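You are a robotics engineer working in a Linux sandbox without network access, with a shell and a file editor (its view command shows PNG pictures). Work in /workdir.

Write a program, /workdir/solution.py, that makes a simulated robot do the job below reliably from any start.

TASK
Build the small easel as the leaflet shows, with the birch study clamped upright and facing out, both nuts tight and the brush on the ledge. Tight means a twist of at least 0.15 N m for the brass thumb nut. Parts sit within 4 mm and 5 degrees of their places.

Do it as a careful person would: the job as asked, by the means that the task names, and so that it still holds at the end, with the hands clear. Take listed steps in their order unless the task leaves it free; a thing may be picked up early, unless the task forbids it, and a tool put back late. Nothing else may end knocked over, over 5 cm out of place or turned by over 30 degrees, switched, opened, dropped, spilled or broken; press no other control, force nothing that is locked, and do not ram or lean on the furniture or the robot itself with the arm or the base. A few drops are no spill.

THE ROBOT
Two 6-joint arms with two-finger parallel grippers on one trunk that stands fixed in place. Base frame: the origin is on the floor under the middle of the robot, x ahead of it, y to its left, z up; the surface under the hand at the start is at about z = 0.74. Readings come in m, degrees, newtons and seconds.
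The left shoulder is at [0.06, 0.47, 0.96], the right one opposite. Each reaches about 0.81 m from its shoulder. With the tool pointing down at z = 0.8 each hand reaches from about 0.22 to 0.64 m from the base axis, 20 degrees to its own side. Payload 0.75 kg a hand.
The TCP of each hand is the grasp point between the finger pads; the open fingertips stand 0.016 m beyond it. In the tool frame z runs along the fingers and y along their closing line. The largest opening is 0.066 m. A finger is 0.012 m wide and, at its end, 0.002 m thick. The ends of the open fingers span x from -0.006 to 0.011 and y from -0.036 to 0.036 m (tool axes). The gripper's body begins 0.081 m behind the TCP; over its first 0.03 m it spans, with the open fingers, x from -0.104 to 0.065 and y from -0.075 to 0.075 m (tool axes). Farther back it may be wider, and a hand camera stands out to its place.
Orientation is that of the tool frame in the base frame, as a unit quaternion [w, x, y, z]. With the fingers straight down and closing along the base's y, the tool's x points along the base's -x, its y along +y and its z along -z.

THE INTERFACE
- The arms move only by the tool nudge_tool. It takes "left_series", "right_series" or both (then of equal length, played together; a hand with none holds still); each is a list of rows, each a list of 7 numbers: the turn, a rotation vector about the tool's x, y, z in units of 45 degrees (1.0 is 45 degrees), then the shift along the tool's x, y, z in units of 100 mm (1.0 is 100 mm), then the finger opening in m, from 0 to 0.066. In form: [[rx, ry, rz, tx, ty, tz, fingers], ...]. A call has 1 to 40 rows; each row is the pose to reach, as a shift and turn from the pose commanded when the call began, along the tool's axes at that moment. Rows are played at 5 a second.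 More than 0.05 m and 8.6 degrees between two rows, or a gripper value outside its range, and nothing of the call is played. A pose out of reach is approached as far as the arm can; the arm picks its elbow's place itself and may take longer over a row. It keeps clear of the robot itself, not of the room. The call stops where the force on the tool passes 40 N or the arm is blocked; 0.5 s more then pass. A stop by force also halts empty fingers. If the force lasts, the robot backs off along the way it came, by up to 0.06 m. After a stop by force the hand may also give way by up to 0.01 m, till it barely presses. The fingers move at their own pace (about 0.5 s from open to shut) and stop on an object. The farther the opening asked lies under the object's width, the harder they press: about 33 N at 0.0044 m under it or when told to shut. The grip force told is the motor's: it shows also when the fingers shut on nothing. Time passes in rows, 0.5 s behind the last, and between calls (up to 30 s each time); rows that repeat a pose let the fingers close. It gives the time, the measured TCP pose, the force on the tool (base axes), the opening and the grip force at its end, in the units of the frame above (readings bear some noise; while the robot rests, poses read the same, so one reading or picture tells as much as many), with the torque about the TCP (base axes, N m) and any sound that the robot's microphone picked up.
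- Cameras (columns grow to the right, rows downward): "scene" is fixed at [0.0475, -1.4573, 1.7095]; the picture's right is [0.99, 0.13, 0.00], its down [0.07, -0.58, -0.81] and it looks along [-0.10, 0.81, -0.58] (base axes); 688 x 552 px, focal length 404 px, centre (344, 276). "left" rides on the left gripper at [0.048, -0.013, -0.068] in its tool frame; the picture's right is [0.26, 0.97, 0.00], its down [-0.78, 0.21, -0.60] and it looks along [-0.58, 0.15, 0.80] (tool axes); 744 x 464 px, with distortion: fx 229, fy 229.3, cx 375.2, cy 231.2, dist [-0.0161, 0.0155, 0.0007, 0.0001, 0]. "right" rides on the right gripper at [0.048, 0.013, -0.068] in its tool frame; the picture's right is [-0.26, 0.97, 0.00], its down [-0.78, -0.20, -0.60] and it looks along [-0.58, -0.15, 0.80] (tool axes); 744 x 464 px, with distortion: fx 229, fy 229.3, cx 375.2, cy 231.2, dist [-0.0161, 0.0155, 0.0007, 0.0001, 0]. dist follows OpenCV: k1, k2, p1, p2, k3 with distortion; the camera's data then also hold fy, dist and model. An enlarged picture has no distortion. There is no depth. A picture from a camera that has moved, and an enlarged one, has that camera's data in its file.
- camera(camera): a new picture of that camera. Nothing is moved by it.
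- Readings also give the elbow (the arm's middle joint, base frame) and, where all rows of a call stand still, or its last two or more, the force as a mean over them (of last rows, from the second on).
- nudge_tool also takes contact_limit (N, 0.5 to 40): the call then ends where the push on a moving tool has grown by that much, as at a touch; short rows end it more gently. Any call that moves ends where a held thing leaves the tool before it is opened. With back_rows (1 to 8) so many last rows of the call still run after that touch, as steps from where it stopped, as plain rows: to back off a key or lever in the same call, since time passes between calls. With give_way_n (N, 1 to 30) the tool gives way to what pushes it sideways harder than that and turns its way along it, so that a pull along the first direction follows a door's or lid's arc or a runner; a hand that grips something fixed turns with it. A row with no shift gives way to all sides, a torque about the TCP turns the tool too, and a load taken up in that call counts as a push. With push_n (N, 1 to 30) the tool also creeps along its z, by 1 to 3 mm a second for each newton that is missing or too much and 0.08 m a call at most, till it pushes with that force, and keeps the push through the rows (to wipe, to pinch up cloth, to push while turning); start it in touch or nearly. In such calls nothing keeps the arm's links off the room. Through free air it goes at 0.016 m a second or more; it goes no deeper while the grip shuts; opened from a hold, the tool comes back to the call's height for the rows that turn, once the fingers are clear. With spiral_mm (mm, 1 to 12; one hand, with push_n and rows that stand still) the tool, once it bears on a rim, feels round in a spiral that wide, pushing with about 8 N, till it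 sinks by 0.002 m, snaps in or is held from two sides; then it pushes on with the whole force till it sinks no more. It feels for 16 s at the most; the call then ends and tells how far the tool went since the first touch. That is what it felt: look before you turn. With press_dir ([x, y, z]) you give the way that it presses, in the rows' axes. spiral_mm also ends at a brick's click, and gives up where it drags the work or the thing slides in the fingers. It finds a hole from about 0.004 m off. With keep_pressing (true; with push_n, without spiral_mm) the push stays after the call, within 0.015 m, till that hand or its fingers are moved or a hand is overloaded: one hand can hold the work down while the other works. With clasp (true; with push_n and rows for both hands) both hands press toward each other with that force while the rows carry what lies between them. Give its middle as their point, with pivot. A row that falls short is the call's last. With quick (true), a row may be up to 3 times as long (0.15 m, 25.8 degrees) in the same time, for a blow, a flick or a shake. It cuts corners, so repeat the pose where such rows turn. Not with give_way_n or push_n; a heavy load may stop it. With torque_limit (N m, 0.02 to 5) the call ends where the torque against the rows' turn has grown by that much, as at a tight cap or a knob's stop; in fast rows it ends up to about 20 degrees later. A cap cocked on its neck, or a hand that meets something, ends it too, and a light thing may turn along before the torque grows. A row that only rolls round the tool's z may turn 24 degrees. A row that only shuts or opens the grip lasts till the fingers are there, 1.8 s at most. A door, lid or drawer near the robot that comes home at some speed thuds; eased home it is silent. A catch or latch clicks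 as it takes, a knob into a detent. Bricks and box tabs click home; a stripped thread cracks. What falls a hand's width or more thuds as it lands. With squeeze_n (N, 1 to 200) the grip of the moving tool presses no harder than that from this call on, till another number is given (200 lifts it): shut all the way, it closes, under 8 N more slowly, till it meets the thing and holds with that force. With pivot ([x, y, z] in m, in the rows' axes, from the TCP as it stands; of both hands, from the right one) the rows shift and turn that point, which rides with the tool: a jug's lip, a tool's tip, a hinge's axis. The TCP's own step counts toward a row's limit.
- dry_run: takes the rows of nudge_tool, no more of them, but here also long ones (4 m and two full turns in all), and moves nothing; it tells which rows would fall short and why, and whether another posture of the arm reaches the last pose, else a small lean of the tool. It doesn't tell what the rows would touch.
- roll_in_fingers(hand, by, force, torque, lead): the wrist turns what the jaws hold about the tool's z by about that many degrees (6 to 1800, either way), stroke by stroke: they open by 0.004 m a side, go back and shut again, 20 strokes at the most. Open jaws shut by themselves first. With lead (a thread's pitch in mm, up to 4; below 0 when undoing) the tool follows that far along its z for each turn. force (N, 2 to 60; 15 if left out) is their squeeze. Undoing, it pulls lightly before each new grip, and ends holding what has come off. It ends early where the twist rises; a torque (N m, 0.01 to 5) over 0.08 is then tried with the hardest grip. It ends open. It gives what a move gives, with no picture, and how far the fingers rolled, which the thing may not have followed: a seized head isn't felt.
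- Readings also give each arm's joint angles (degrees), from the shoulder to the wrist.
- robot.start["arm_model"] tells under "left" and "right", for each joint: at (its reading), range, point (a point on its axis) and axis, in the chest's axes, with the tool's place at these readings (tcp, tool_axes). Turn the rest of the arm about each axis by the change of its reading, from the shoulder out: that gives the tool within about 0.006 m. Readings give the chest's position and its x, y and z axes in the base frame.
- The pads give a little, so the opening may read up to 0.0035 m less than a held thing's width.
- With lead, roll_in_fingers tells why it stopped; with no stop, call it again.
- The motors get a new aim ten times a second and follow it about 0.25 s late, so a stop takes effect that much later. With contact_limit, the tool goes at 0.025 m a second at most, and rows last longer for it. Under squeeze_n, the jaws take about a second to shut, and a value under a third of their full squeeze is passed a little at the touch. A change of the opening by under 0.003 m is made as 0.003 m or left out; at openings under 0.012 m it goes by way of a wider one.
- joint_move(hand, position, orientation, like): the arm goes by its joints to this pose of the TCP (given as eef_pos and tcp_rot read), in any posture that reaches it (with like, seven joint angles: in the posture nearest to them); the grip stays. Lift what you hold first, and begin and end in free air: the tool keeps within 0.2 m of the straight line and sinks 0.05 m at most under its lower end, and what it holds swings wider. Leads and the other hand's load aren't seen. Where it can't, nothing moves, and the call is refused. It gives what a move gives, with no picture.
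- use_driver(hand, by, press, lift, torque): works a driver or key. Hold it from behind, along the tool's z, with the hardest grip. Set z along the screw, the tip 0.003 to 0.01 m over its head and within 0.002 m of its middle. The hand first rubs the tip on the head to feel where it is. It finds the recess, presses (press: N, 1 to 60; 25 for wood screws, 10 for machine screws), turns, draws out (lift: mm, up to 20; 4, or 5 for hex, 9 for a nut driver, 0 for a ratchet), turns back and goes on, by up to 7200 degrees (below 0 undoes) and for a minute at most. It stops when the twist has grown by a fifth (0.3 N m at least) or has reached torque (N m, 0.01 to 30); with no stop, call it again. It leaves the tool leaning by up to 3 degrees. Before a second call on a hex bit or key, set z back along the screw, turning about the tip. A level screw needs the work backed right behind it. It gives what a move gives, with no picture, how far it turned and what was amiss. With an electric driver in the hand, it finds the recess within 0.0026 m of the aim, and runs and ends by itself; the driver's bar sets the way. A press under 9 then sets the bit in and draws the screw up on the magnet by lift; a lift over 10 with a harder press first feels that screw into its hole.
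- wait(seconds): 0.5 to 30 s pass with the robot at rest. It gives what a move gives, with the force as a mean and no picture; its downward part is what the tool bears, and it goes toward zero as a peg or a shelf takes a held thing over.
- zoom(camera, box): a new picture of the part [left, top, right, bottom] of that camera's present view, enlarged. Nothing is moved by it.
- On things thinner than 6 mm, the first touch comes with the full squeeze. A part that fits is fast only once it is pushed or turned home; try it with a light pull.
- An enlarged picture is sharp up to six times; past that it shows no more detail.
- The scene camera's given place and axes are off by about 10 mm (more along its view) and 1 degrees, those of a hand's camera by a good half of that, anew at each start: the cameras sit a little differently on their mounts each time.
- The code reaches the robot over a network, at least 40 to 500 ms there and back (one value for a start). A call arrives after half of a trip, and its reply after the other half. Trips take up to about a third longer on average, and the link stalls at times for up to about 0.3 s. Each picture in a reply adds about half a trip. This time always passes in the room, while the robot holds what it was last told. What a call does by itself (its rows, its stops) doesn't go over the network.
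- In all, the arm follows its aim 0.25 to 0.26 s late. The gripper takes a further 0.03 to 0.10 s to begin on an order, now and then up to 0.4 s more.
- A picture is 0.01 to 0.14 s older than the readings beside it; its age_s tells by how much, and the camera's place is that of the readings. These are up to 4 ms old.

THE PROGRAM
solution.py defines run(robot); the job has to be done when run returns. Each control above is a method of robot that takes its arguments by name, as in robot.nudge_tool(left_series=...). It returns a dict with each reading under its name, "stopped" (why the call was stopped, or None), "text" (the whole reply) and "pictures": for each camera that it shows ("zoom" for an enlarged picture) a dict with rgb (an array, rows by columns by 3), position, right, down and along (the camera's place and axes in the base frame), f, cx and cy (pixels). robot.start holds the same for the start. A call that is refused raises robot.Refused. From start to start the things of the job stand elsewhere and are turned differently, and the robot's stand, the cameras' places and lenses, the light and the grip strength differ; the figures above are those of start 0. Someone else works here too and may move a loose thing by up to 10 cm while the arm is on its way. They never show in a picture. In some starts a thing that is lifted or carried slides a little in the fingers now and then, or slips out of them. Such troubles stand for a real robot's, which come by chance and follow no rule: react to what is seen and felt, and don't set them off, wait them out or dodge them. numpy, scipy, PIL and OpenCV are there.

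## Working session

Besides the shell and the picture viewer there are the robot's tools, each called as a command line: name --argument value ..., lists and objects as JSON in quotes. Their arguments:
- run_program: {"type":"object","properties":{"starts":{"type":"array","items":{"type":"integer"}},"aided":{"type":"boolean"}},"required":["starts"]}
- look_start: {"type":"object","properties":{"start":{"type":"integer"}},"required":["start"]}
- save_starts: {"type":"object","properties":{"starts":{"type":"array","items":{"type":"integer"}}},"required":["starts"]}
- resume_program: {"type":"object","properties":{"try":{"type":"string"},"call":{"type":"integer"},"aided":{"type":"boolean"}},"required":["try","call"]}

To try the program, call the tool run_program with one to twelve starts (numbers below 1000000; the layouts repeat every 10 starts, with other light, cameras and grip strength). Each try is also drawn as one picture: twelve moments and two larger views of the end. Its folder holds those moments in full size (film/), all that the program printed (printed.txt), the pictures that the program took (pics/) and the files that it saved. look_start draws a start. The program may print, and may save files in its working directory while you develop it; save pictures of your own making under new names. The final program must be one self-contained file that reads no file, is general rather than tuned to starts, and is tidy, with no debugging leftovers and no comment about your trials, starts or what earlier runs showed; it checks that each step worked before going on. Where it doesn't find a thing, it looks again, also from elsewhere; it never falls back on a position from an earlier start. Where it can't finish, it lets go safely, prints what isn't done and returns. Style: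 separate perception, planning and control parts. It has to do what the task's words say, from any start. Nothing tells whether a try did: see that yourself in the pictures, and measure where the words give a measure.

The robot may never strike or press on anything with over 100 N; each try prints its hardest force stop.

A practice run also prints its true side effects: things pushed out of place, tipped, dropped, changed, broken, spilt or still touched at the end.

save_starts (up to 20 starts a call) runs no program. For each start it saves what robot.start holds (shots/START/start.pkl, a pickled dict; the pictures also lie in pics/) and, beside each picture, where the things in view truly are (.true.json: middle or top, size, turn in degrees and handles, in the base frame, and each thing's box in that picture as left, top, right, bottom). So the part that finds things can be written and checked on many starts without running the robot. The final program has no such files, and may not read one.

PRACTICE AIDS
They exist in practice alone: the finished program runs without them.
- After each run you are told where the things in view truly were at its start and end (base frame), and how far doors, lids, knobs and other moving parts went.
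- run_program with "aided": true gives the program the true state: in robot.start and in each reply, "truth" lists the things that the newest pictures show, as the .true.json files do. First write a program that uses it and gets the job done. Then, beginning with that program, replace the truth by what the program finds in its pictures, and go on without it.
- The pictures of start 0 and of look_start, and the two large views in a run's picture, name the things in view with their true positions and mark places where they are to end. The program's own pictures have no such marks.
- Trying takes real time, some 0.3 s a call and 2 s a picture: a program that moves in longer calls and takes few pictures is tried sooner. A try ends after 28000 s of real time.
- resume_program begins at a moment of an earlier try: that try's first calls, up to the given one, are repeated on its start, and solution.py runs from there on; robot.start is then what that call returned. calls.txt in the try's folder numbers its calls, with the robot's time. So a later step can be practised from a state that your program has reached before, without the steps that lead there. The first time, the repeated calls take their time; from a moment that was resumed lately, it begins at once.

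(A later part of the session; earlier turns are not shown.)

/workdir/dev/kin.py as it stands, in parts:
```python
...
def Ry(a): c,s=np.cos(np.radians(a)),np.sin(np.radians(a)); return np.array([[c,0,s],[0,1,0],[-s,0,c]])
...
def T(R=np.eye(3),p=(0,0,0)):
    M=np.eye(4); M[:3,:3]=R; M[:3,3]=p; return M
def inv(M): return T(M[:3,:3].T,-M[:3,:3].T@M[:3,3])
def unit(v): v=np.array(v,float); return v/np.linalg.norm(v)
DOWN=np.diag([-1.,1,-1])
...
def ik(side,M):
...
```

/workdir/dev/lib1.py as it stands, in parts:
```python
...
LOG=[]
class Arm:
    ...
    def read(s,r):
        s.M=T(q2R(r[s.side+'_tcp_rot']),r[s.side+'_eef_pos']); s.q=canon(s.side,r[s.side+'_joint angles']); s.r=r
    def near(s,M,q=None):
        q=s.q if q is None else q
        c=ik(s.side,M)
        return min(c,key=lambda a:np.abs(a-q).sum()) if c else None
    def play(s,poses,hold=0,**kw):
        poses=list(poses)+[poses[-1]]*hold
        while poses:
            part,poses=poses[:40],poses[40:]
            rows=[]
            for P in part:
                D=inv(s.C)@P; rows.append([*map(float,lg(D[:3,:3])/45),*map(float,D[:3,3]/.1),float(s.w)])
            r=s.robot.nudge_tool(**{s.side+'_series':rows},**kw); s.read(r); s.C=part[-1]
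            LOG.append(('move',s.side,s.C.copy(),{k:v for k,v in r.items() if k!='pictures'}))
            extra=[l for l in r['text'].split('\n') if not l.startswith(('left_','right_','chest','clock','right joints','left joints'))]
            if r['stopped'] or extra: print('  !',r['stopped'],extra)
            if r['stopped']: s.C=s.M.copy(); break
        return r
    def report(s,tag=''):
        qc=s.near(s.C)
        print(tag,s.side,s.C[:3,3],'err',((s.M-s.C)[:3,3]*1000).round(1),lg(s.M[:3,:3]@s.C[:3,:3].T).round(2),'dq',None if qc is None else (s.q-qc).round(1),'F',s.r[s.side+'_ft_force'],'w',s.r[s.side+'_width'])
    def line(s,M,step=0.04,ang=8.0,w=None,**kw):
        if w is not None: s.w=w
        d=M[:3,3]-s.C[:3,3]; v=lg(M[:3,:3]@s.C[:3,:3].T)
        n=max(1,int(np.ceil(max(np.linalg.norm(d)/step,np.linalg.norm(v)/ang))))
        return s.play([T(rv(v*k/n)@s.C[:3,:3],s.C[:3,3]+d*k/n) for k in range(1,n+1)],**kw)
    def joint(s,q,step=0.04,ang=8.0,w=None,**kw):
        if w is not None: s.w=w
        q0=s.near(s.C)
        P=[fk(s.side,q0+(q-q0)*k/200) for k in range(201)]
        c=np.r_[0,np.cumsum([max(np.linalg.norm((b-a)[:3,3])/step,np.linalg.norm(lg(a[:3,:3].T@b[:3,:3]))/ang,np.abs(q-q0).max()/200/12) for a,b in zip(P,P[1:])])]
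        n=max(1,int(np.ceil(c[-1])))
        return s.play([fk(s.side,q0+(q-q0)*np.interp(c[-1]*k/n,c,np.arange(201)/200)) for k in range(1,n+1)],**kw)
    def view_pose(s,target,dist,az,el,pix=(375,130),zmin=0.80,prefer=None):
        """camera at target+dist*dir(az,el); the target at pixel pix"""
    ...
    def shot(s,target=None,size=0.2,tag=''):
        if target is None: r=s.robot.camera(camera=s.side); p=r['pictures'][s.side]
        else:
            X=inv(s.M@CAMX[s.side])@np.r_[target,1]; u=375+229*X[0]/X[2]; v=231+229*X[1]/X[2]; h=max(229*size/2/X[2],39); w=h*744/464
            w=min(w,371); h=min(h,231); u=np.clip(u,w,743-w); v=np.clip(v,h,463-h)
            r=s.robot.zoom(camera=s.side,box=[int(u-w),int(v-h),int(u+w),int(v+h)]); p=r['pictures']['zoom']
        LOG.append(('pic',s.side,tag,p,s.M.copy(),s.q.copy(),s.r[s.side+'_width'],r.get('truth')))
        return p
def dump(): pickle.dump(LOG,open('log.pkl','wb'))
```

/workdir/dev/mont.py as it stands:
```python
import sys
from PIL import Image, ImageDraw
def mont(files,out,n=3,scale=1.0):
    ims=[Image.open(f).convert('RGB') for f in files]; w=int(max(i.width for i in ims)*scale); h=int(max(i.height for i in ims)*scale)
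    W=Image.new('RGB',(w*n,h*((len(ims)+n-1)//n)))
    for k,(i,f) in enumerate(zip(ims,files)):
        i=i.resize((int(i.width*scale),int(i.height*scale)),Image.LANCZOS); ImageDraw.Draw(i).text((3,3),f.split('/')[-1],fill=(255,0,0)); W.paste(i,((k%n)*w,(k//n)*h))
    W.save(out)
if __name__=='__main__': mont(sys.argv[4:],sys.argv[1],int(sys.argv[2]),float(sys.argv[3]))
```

run_program --starts '[5]' --aided true

```text
start 5: the program ran to its end; ended at 75 s after 54 calls; force stops 0; side effects: none; picture: runs/006_start5/film.png
truly, at the start (base frame, m): easel upright middle [0.425, 0.051, 0.759], turned -92.0 degrees; easel upright middle [0.435, 0.109, 0.759], turned -88.0 degrees; easel mast middle [0.415, 0.157, 0.759], turned -89.0 degrees; easel ledge middle [0.405, -0.334, 0.761], turned 1.0 degrees; birch study middle [0.575, -0.375, 0.813], turned -90.0 degrees; easel clamp block middle [0.339, -0.421, 0.763], turned 13.0 degrees; easel head rail middle [0.476, 0.202, 0.758], turned 178.0 degrees; sable brush middle [0.295, -0.12, 0.765], turned -104.0 degrees; brass thumb nut middle [0.582, 0.014, 0.759], turned 165.0 degrees; brass thumb nut middle [0.325, 0.214, 0.759], turned 86.0 degrees; easel base middle [0.457, -0.12, 0.774], turned -90.0 degrees; easel work board middle [0.44, -0.12, 0.759], turned -90.0 degrees; folded painting t-shirt middle [0.42, 0.415, 0.771], turned -89.0 degrees; folded painting t-shirt middle [0.43, 0.419, 0.75], turned -91.0 degrees
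truly, at the end (base frame, m): easel upright middle [0.425, 0.051, 0.759], turned -92.0 degrees; easel upright middle [0.435, 0.109, 0.759], turned -88.0 degrees; easel mast middle [0.415, 0.157, 0.759], turned -89.0 degrees; easel ledge middle [0.405, -0.334, 0.761], turned 1.0 degrees; birch study middle [0.575, -0.375, 0.813], turned -90.0 degrees; easel clamp block middle [0.339, -0.421, 0.763], turned 13.0 degrees; easel head rail middle [0.476, 0.202, 0.758], turned 178.0 degrees; sable brush middle [0.295, -0.12, 0.765], turned -104.0 degrees; brass thumb nut middle [0.325, 0.214, 0.759], turned 86.0 degrees; easel base middle [0.457, -0.12, 0.774], turned -90.0 degrees; easel work board middle [0.44, -0.12, 0.759], turned -90.0 degrees; folded painting t-shirt middle [0.42, 0.415, 0.771], turned -89.0 degrees; folded painting t-shirt middle [0.43, 0.419, 0.75], turned -91.0 degrees
 -0.7] F [-0.4, -1.3, 1.6] w 0.066
   board [([0.44, -0.12, 0.759], -90.0)]
stud left [0.5541 0.1353 0.8487] err [-0.8  1.3 -1. ] [-0.39  0.59  0.21] dq [ 0.2  0.1  0.3 -0.7  0.1  0.2] F [-8.7, 4.9, 1.1] w 0.066
   board [([0.44, -0.12, 0.759], -90.0)]
stud left [0.5629 0.1687 0.8365] err [ -3.4  -3.2 -14. ] [0.36 1.4  0.11] dq [-0.4  1.8 -0.6 -0.1 -0.1 -0.5] F [8.6, -2.1, -1.8] w 0.066
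   board [([0.44, -0.12, 0.759], -90.0)]
rail left [0.4924 0.2617 0.8709] err [-1.7 -5.6 -7.2] [-0.46  0.92 -0.79] dq [-0.4  1.5 -0.8 -0.6  0.5  0.6] F [5.7, -1.3, -1.7] w 0.066
   board [([0.44, -0.12, 0.759], -90.0)]
nut left [0.3305 0.2645 0.8216] err [ 2.4 -1.5 -0.3] [-0.6   0.31 -0.01] dq [ 0.2  0.7 -0.7 -0.7  0.6  0.7] F [3.1, -0.8, -2.2] w 0.066
   board [([0.44, -0.12, 0.759], -90.0)]
  ! None ["left hand out of reach, approached as far as the arm can: row 13 (row 13: the arm would meet the robot's body; short by 0.002 m and 4.0 degrees)"]
nut left [0.2922 0.2999 0.8165] err [ -2.6 -17.2   1.4] [  4.55 -11.42 -16.54] dq [-4.4 -1.4 -4.7  8.9 -2.7  6.8] F [1.3, -0.7, 1.1] w 0.066
   board [([0.44, -0.12, 0.759], -90.0)]
leaflet right [ 0.6493 -0.1859  1.0237] err [-4.1  0.1 -3.4] [ 0.15  1.09 -0.41] dq [ 0.1 -0.1  0.5  0.2  0.7  0.6] F [-6.8, -3.8, -2.1] w 0.066
   board [([0.44, -0.12, 0.759], -90.0)]
 left [0.35 0.12 0.95] err [-81.4 -23.9 -14.4] [  5.53  -9.9  -15.66] dq [-15.7  -4.4  10.4  12.   -6.   -3.9] F [-1.8, 3.7, -0.7] w 0.066
grip right [ 0.3555 -0.1286  1.0755] err [-0.   1.3 -3.7] [-0.46  0.07  0.66] dq [ 0.1  0.8 -0.5 -0.7  0.3  0.1] F [2.9, 2.5, -0.9] w 0.066
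   board [([0.44, -0.12, 0.759], -90.0)]
grip right [ 0.1586 -0.0352  1.0849] err [  1.4  -0.4 -10.8] [-1.72 -0.65 -0.36] dq [-0.   1.2  0.5 -0.1  0.4 -0.1] F [-0.9, 0.8, -1.9] w 0.066
   board [([0.44, -0.12, 0.759], -90.0)]
grip right [ 0.4904 -0.0921  1.0348] err [ 1.9 -1.  -1. ] [-0.44 -0.09 -0.44] dq [-0.1  0.1 -0.2 -0.4 -0.3  0.2] F [-8.3, -3.8, 0.3] w 0.066
   board [([0.44, -0.12, 0.759], -90.0)]
 left [0.35 0.12 0.95] err [-82.6 -27.7 -15.3] [  5.62 -10.02 -15.47] dq [-16.1  -3.9   9.8  12.2  -5.9  -4.5] F [-1.5, 2.7, -0.2] w 0.066
grip right [ 0.3383 -0.1342  1.0331] err [ 2.9  0.2 -1.2] [0.01 0.04 0.15] dq [-0.3  0.8 -0.8 -0.3  0.4  0.1] F [2.9, 0.5, -2.1] w 0.066
   board [([0.44, -0.12, 0.759], -90.0)]
grip right [ 0.1586 -0.0352  1.0849] err [  0.6  -1.8 -11.3] [-1.49 -0.48 -0.55] dq [ 0.2  1.1  0.8 -0.1  0.8  0.4] F [0.3, 0.3, -2.4] w 0.066
   board [([0.44, -0.12, 0.759], -90.0)]
```

```bash
cd /workdir; python3 dev/mont.py pics/m.png 3 0.85 $(ls runs/006_start5/pics/*zoom.png | head -10 | tail -9);  python3 - <<'E'
import glob
from PIL import Image
f=sorted(glob.glob('runs/006_start5/pics/*zoom.png'))
W=Image.new('RGB',(744*3,464*2))
for k,a in enumerate(f[11:17]): W.paste(Image.open(a).rotate(180),((k%3)*744,(k//3)*464))
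W.resize((1900,790),Image.LANCZOS).save('pics/m2.png')
E
python3 dev/mont.py pics/m3.png 3 0.85 $(ls runs/006_start5/pics/*zoom.png | tail -5)
```

```text
(no output)
```

View /workdir/pics/m.png

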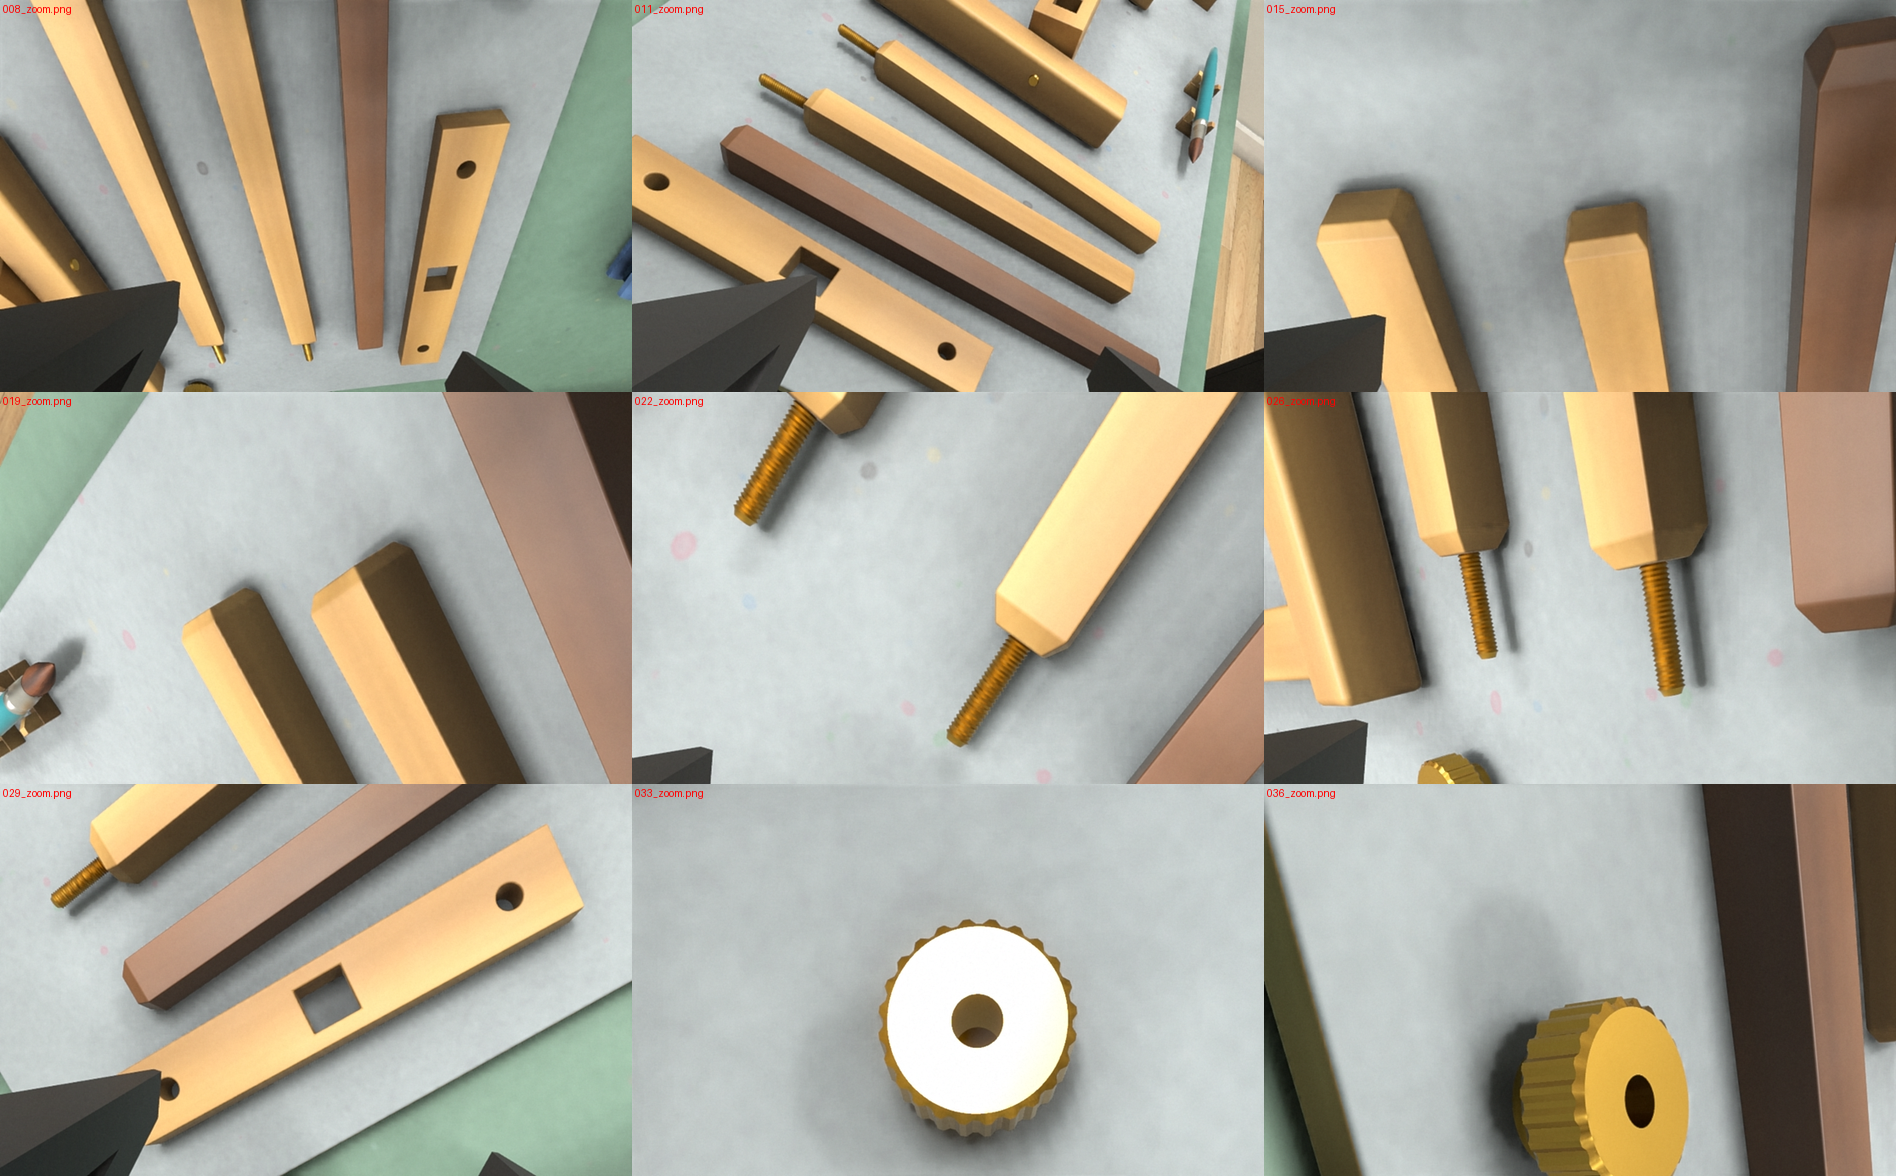

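View /workdir/pics/m2.png

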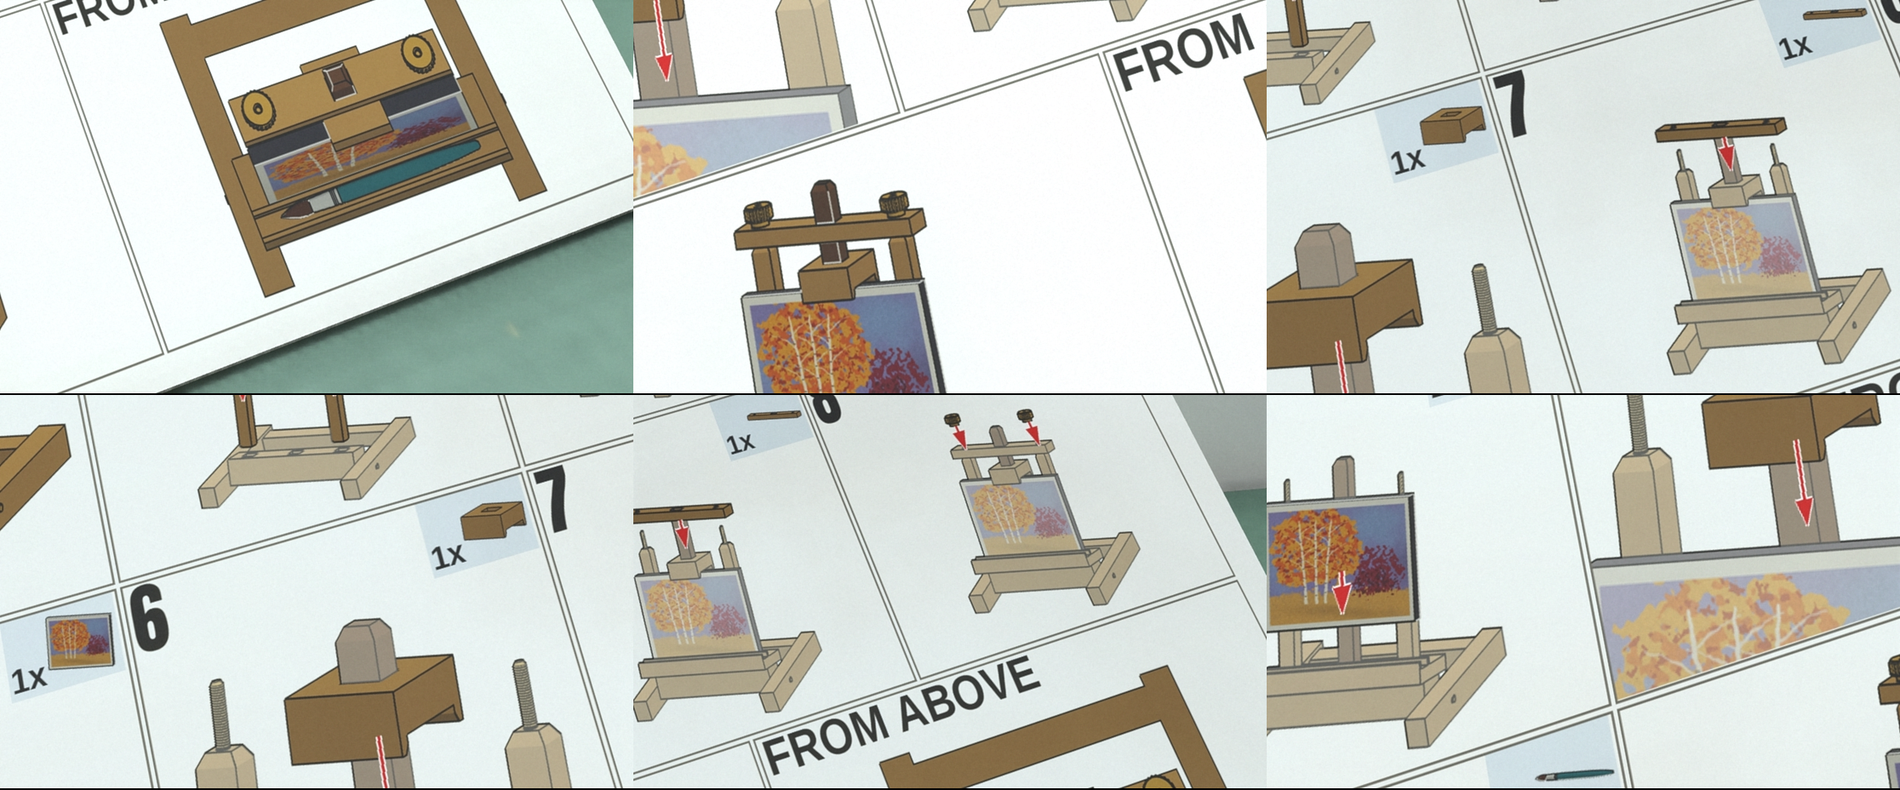

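View /workdir/pics/m3.png

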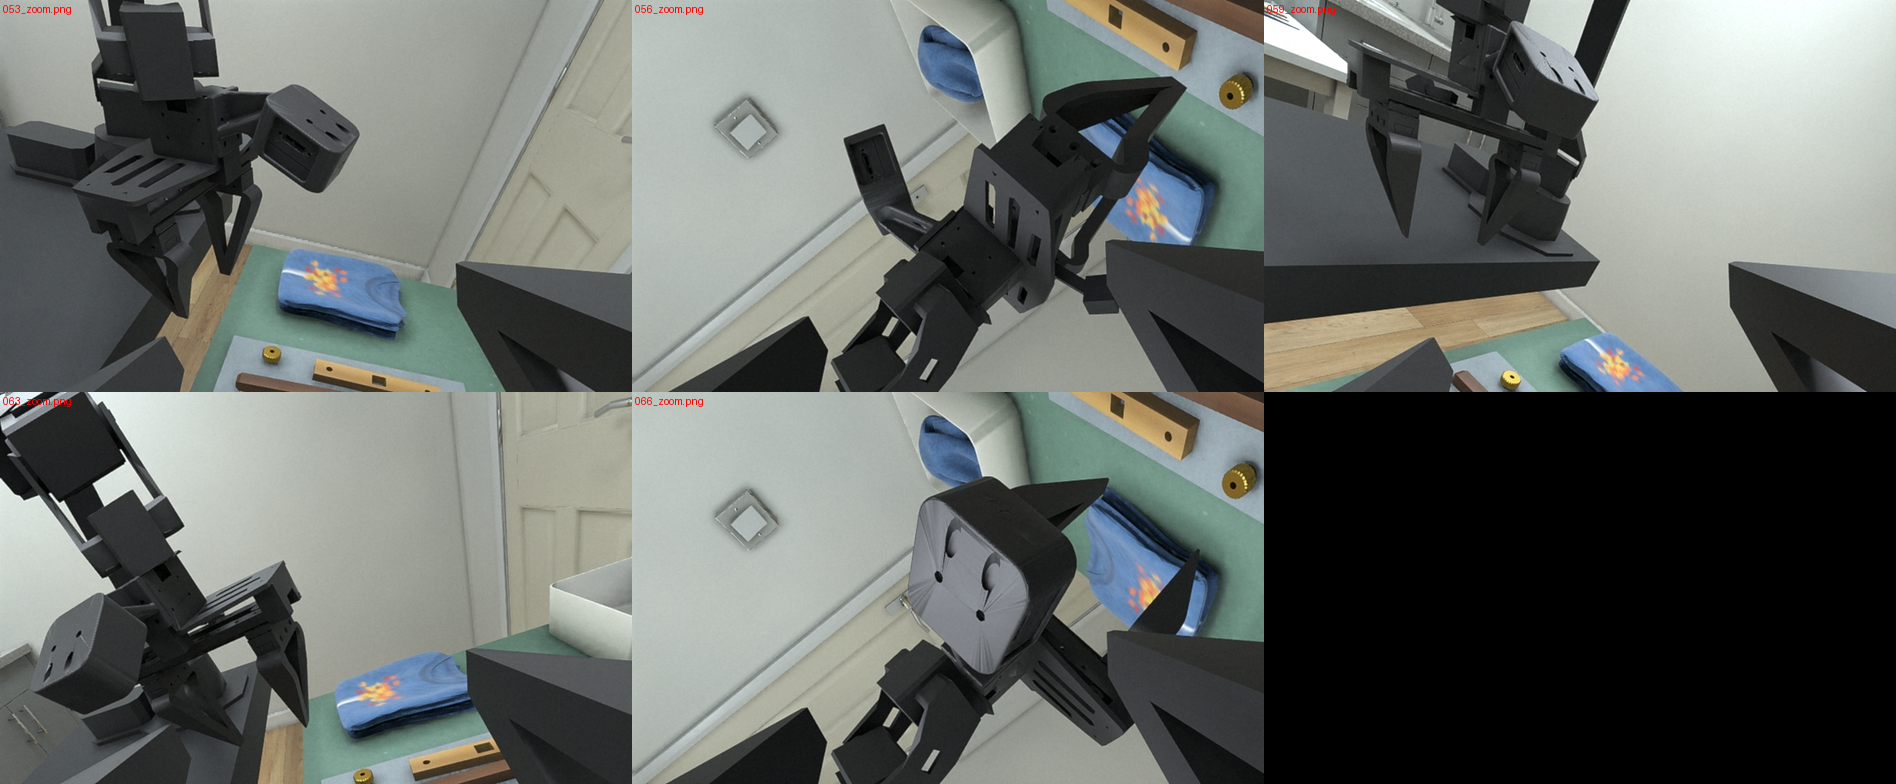

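```bash
cd /workdir
python3 - <<'E'
import pickle,numpy as np,cv2
rows=[]
for side in ('left','right'):
    ims=[pickle.load(open(f'shots/{s}/start.pkl','rb'))['pictures'][side]['rgb'] for s in range(10)]
    g=np.stack([cv2.GaussianBlur(i.max(2),(3,3),0)<70 for i in ims]).mean(0)
    rows.append((g*255).astype(np.uint8))
cv2.imwrite('pics/m.png',np.hstack(rows))
E
python3 dev/mont.py pics/m2.png 5 0.5 shots/?/pics/000_right.png shots/?/pics/000_left.png
```

```text
(no output)
```

View /workdir/pics/m.png

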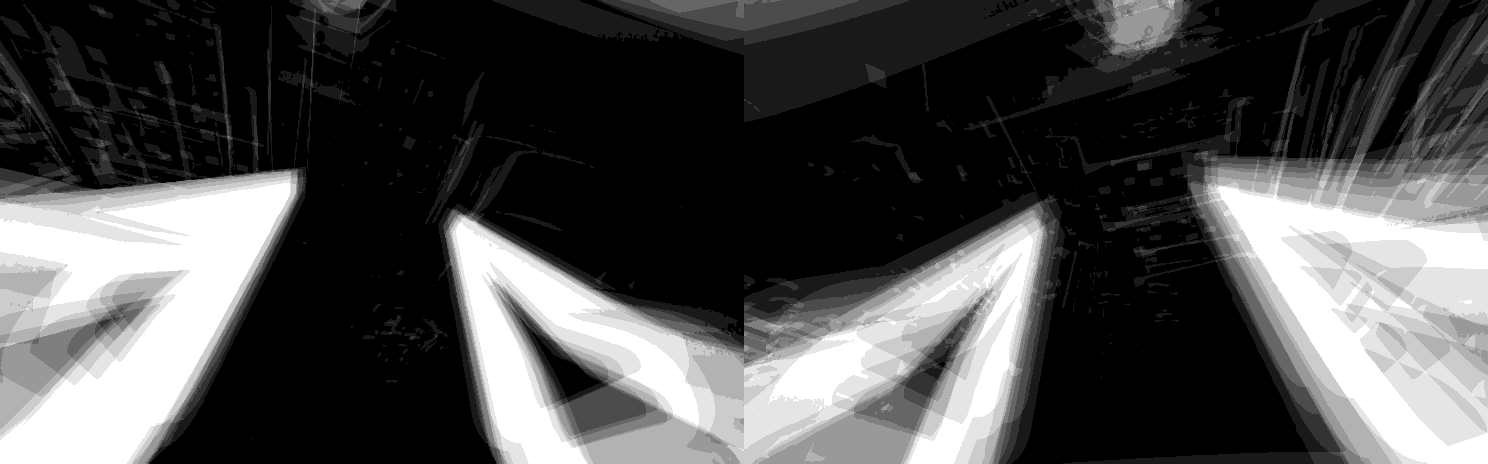

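View /workdir/pics/m2.png

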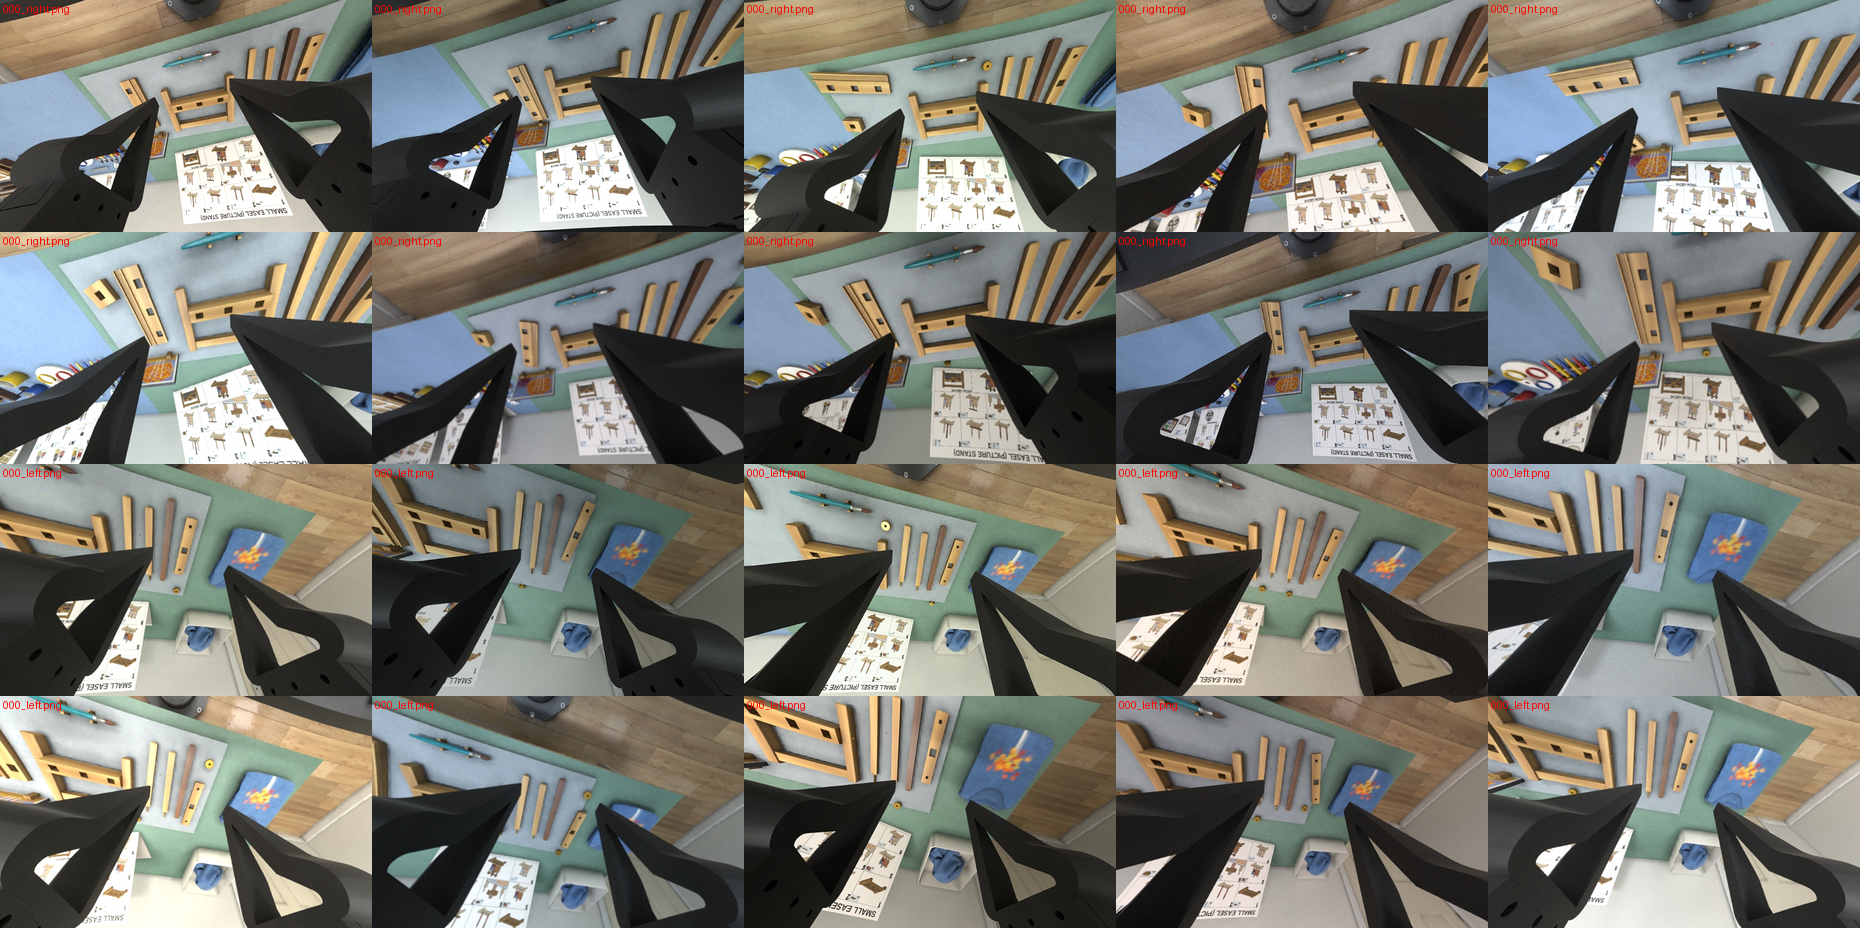

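```bash
cd /workdir; python3 - <<'E'
s=open('dev/lib1.py').read()
s=s.replace("if r['stopped']: s.C=s.M.copy(); break","if r['stopped'] or 'out of reach' in r['text']: s.C=s.M.copy(); break")
open('dev/lib1.py','w').write(s)
E
cat > dev/e3.py <<'E'
def run(robot):
    R=Arm(robot,'right'); L=Arm(robot,'left')
    home={a.side:a.q.copy() for a in (R,L)}
    R.joint(R.near(T(Ry(-30)@DOWN,[.45,-.15,1.12])))
    L.joint(L.near(T(Ry(-30)@DOWN,[.45,.15,1.12])))
    for w in (.066,.045,.025,.012,0):
        for A in (R,L):
            A.line(A.C,w=w,hold=4); A.shot(None,tag='fing'); print(A.side,w,A.r[A.side+'_width'],A.r[A.side+'_finger_force'])
    R.line(R.C,w=.066,hold=4); L.line(L.C,w=.03,hold=4)
    L.joint(L.near(T(DOWN,[.35,.12,1.0]))); L.report()
    q=R.view_pose([.35,.12,1.05],.27,-90,0,zmin=.9,prefer=home['right'],pix=(375,110)); R.joint(q)
    for a in (0,45,90,135,180,-0,-45,-90):
        q=L.near(T(DOWN,[.35,.12,1.0]),home['left']); q[5]+=a
        if abs(q[5])>172: continue
        L.joint(q); L.report(str(a)); R.shot([.35,.12,1.06],.2,tag='grip'); LOG.append(('other',L.M.copy(),L.r['left_width']))
    dump()
E
cat dev/kin.py dev/lib1.py dev/e3.py > solution.py
```

```text
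(no output)
```

run_program --starts '[5]'

```text
start 5: the program ran to its end; ended at 51 s after 42 calls; force stops 0; side effects: none; picture: runs/007_start5/film.png
truly, at the start (base frame, m): easel upright middle [0.425, 0.051, 0.759], turned -92.0 degrees; easel upright middle [0.435, 0.109, 0.759], turned -88.0 degrees; easel mast middle [0.415, 0.157, 0.759], turned -89.0 degrees; easel ledge middle [0.405, -0.334, 0.761], turned 1.0 degrees; birch study middle [0.575, -0.375, 0.813], turned -90.0 degrees; easel clamp block middle [0.339, -0.421, 0.763], turned 13.0 degrees; easel head rail middle [0.476, 0.202, 0.758], turned 178.0 degrees; sable brush middle [0.295, -0.12, 0.765], turned -104.0 degrees; brass thumb nut middle [0.582, 0.014, 0.759], turned 165.0 degrees; brass thumb nut middle [0.325, 0.214, 0.759], turned 86.0 degrees; easel base middle [0.457, -0.12, 0.774], turned -90.0 degrees; easel work board middle [0.44, -0.12, 0.759], turned -90.0 degrees; folded painting t-shirt middle [0.42, 0.415, 0.771], turned -89.0 degrees; folded painting t-shirt middle [0.43, 0.419, 0.75], turned -91.0 degrees
truly, at the end (base frame, m): easel upright middle [0.425, 0.051, 0.759], turned -92.0 degrees; easel upright middle [0.435, 0.109, 0.759], turned -88.0 degrees; easel mast middle [0.415, 0.157, 0.759], turned -89.0 degrees; easel ledge middle [0.405, -0.334, 0.761], turned 1.0 degrees; birch study middle [0.575, -0.375, 0.813], turned -90.0 degrees; easel clamp block middle [0.339, -0.421, 0.763], turned 13.0 degrees; easel head rail middle [0.476, 0.202, 0.758], turned 178.0 degrees; sable brush middle [0.295, -0.12, 0.765], turned -104.0 degrees; brass thumb nut middle [0.582, 0.014, 0.759], turned 165.0 degrees; brass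 thumb nut middle [0.325, 0.214, 0.759], turned 86.0 degrees; easel base middle [0.457, -0.12, 0.774], turned -90.0 degrees; easel work board middle [0.44, -0.12, 0.759], turned -90.0 degrees; folded painting t-shirt middle [0.42, 0.415, 0.771], turned -89.0 degrees; folded painting t-shirt middle [0.43, 0.419, 0.75], turned -91.0 degrees
right 0.066 0.066 0.0
left 0.066 0.066 0.1
right 0.045 0.0451 0.0
left 0.045 0.0451 0.0
right 0.025 0.025 0.1
left 0.025 0.025 0.1
right 0.012 0.0121 0.1
left 0.012 0.0121 0.0
right 0 0.0 18.5
left 0 0.0 18.7
 left [0.35 0.12 1.  ] err [3.  0.6 6.5] [-0.57 -0.8  -0.11] dq [ 0.3 -0.4 -0.6  0.2  0.   0.5] F [0.6, -0.1, 1.0] w 0.0299
0 left [0.35 0.12 1.  ] err [1.7 1.3 4.2] [-0.46 -0.46 -0.11] dq [ 0.3 -0.3 -0.2 -0.   0.   0.4] F [0.6, 0.2, 1.5] w 0.0299
45 left [0.35 0.12 1.  ] err [1.4 1.6 2. ] [-0.19 -0.17  0.84] dq [ 0.3 -0.1 -0.2 -0.   0.2 -0.5] F [-0.5, 0.5, 0.7] w 0.0299
90 left [0.35 0.12 1.  ] err [1.2 1.8 1.9] [-0.   -0.16  0.89] dq [ 0.2 -0.  -0.2  0.1  0.2 -0.6] F [-1.9, 2.5, -0.4] w 0.0299
135 left [0.35 0.12 1.  ] err [1.5 1.3 1.8] [-0.17 -0.19  0.65] dq [ 0.2 -0.  -0.2  0.1  0.1 -0.4] F [-0.2, 0.4, 1.4] w 0.0299
180 left [0.35 0.12 1.  ] err [0.7 1.7 2. ] [ 0.11 -0.    0.69] dq [ 0.2 -0.  -0.2  0.1  0.3 -0.4] F [-3.2, 2.3, -1.3] w 0.0299
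0 left [0.35 0.12 1.  ] err [0.7 1.1 1.4] [-0.   -0.   -0.46] dq [ 0.2 -0.  -0.2 -0.   0.2  0.7] F [-0.9, 0.9, 0.3] w 0.0299
-45 left [0.35 0.12 1.  ] err [0.6 0.6 1.2] [-0.11 -0.04 -0.33] dq [ 0.2 -0.  -0.2 -0.1  0.1  0.5] F [-0.5, 0.1, -0.9] w 0.0299
-90 left [0.35 0.12 1.  ] err [0.8 0.8 1.1] [-0.   -0.16 -0.32] dq [ 0.2 -0.  -0.2 -0.   0.1  0.6] F [-0.6, 1.4, -0.6] w 0.0299
```

```bash
cd /workdir; python3 - <<'E'
import pickle,sys,numpy as np,cv2
sys.path.insert(0,'dev')
from kin import *
L=pickle.load(open('runs/007_start5/log.pkl','rb'))
ims=[]
for k,e in enumerate(L):
    if e[0]=='pic' and e[2]=='grip':
        p=e[3]; M=L[k+1][1]
        # upright virtual view
        Rc=np.c_[p['right'],p['down'],p['along']]; K=np.array([[p['f'],0,p['cx']],[0,p['f'],p['cy']],[0,0,1]])
        z=unit(M[:3,3]+[0,0,.06]-p['position']); x=unit(np.cross(z,[0,0,1])); y=np.cross(z,x)
        K2=np.array([[640,0,280],[0,640,240],[0,0,1]])
        im=cv2.warpPerspective(p['rgb'],K2@np.c_[x,y,z].T@Rc@np.linalg.inv(K),(560,480),flags=cv2.INTER_CUBIC)
        ims.append((255*(im/255.)**.5).astype(np.uint8))
cv2.imwrite('pics/m.png',np.vstack([np.hstack(ims[:3]),np.hstack([ims[3],ims[6],ims[7]])])[...,::-1])
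f=[(255*(e[3]['rgb']/255.)**.6).astype(np.uint8) for e in L if e[0]=='pic' and e[2]=='fing' and e[1]=='right']
cv2.imwrite('pics/m2.png',np.vstack([np.hstack([f[0],f[2]]),np.hstack([f[3],f[4]])])[...,::-1])
E
```

```text
(no output)
```

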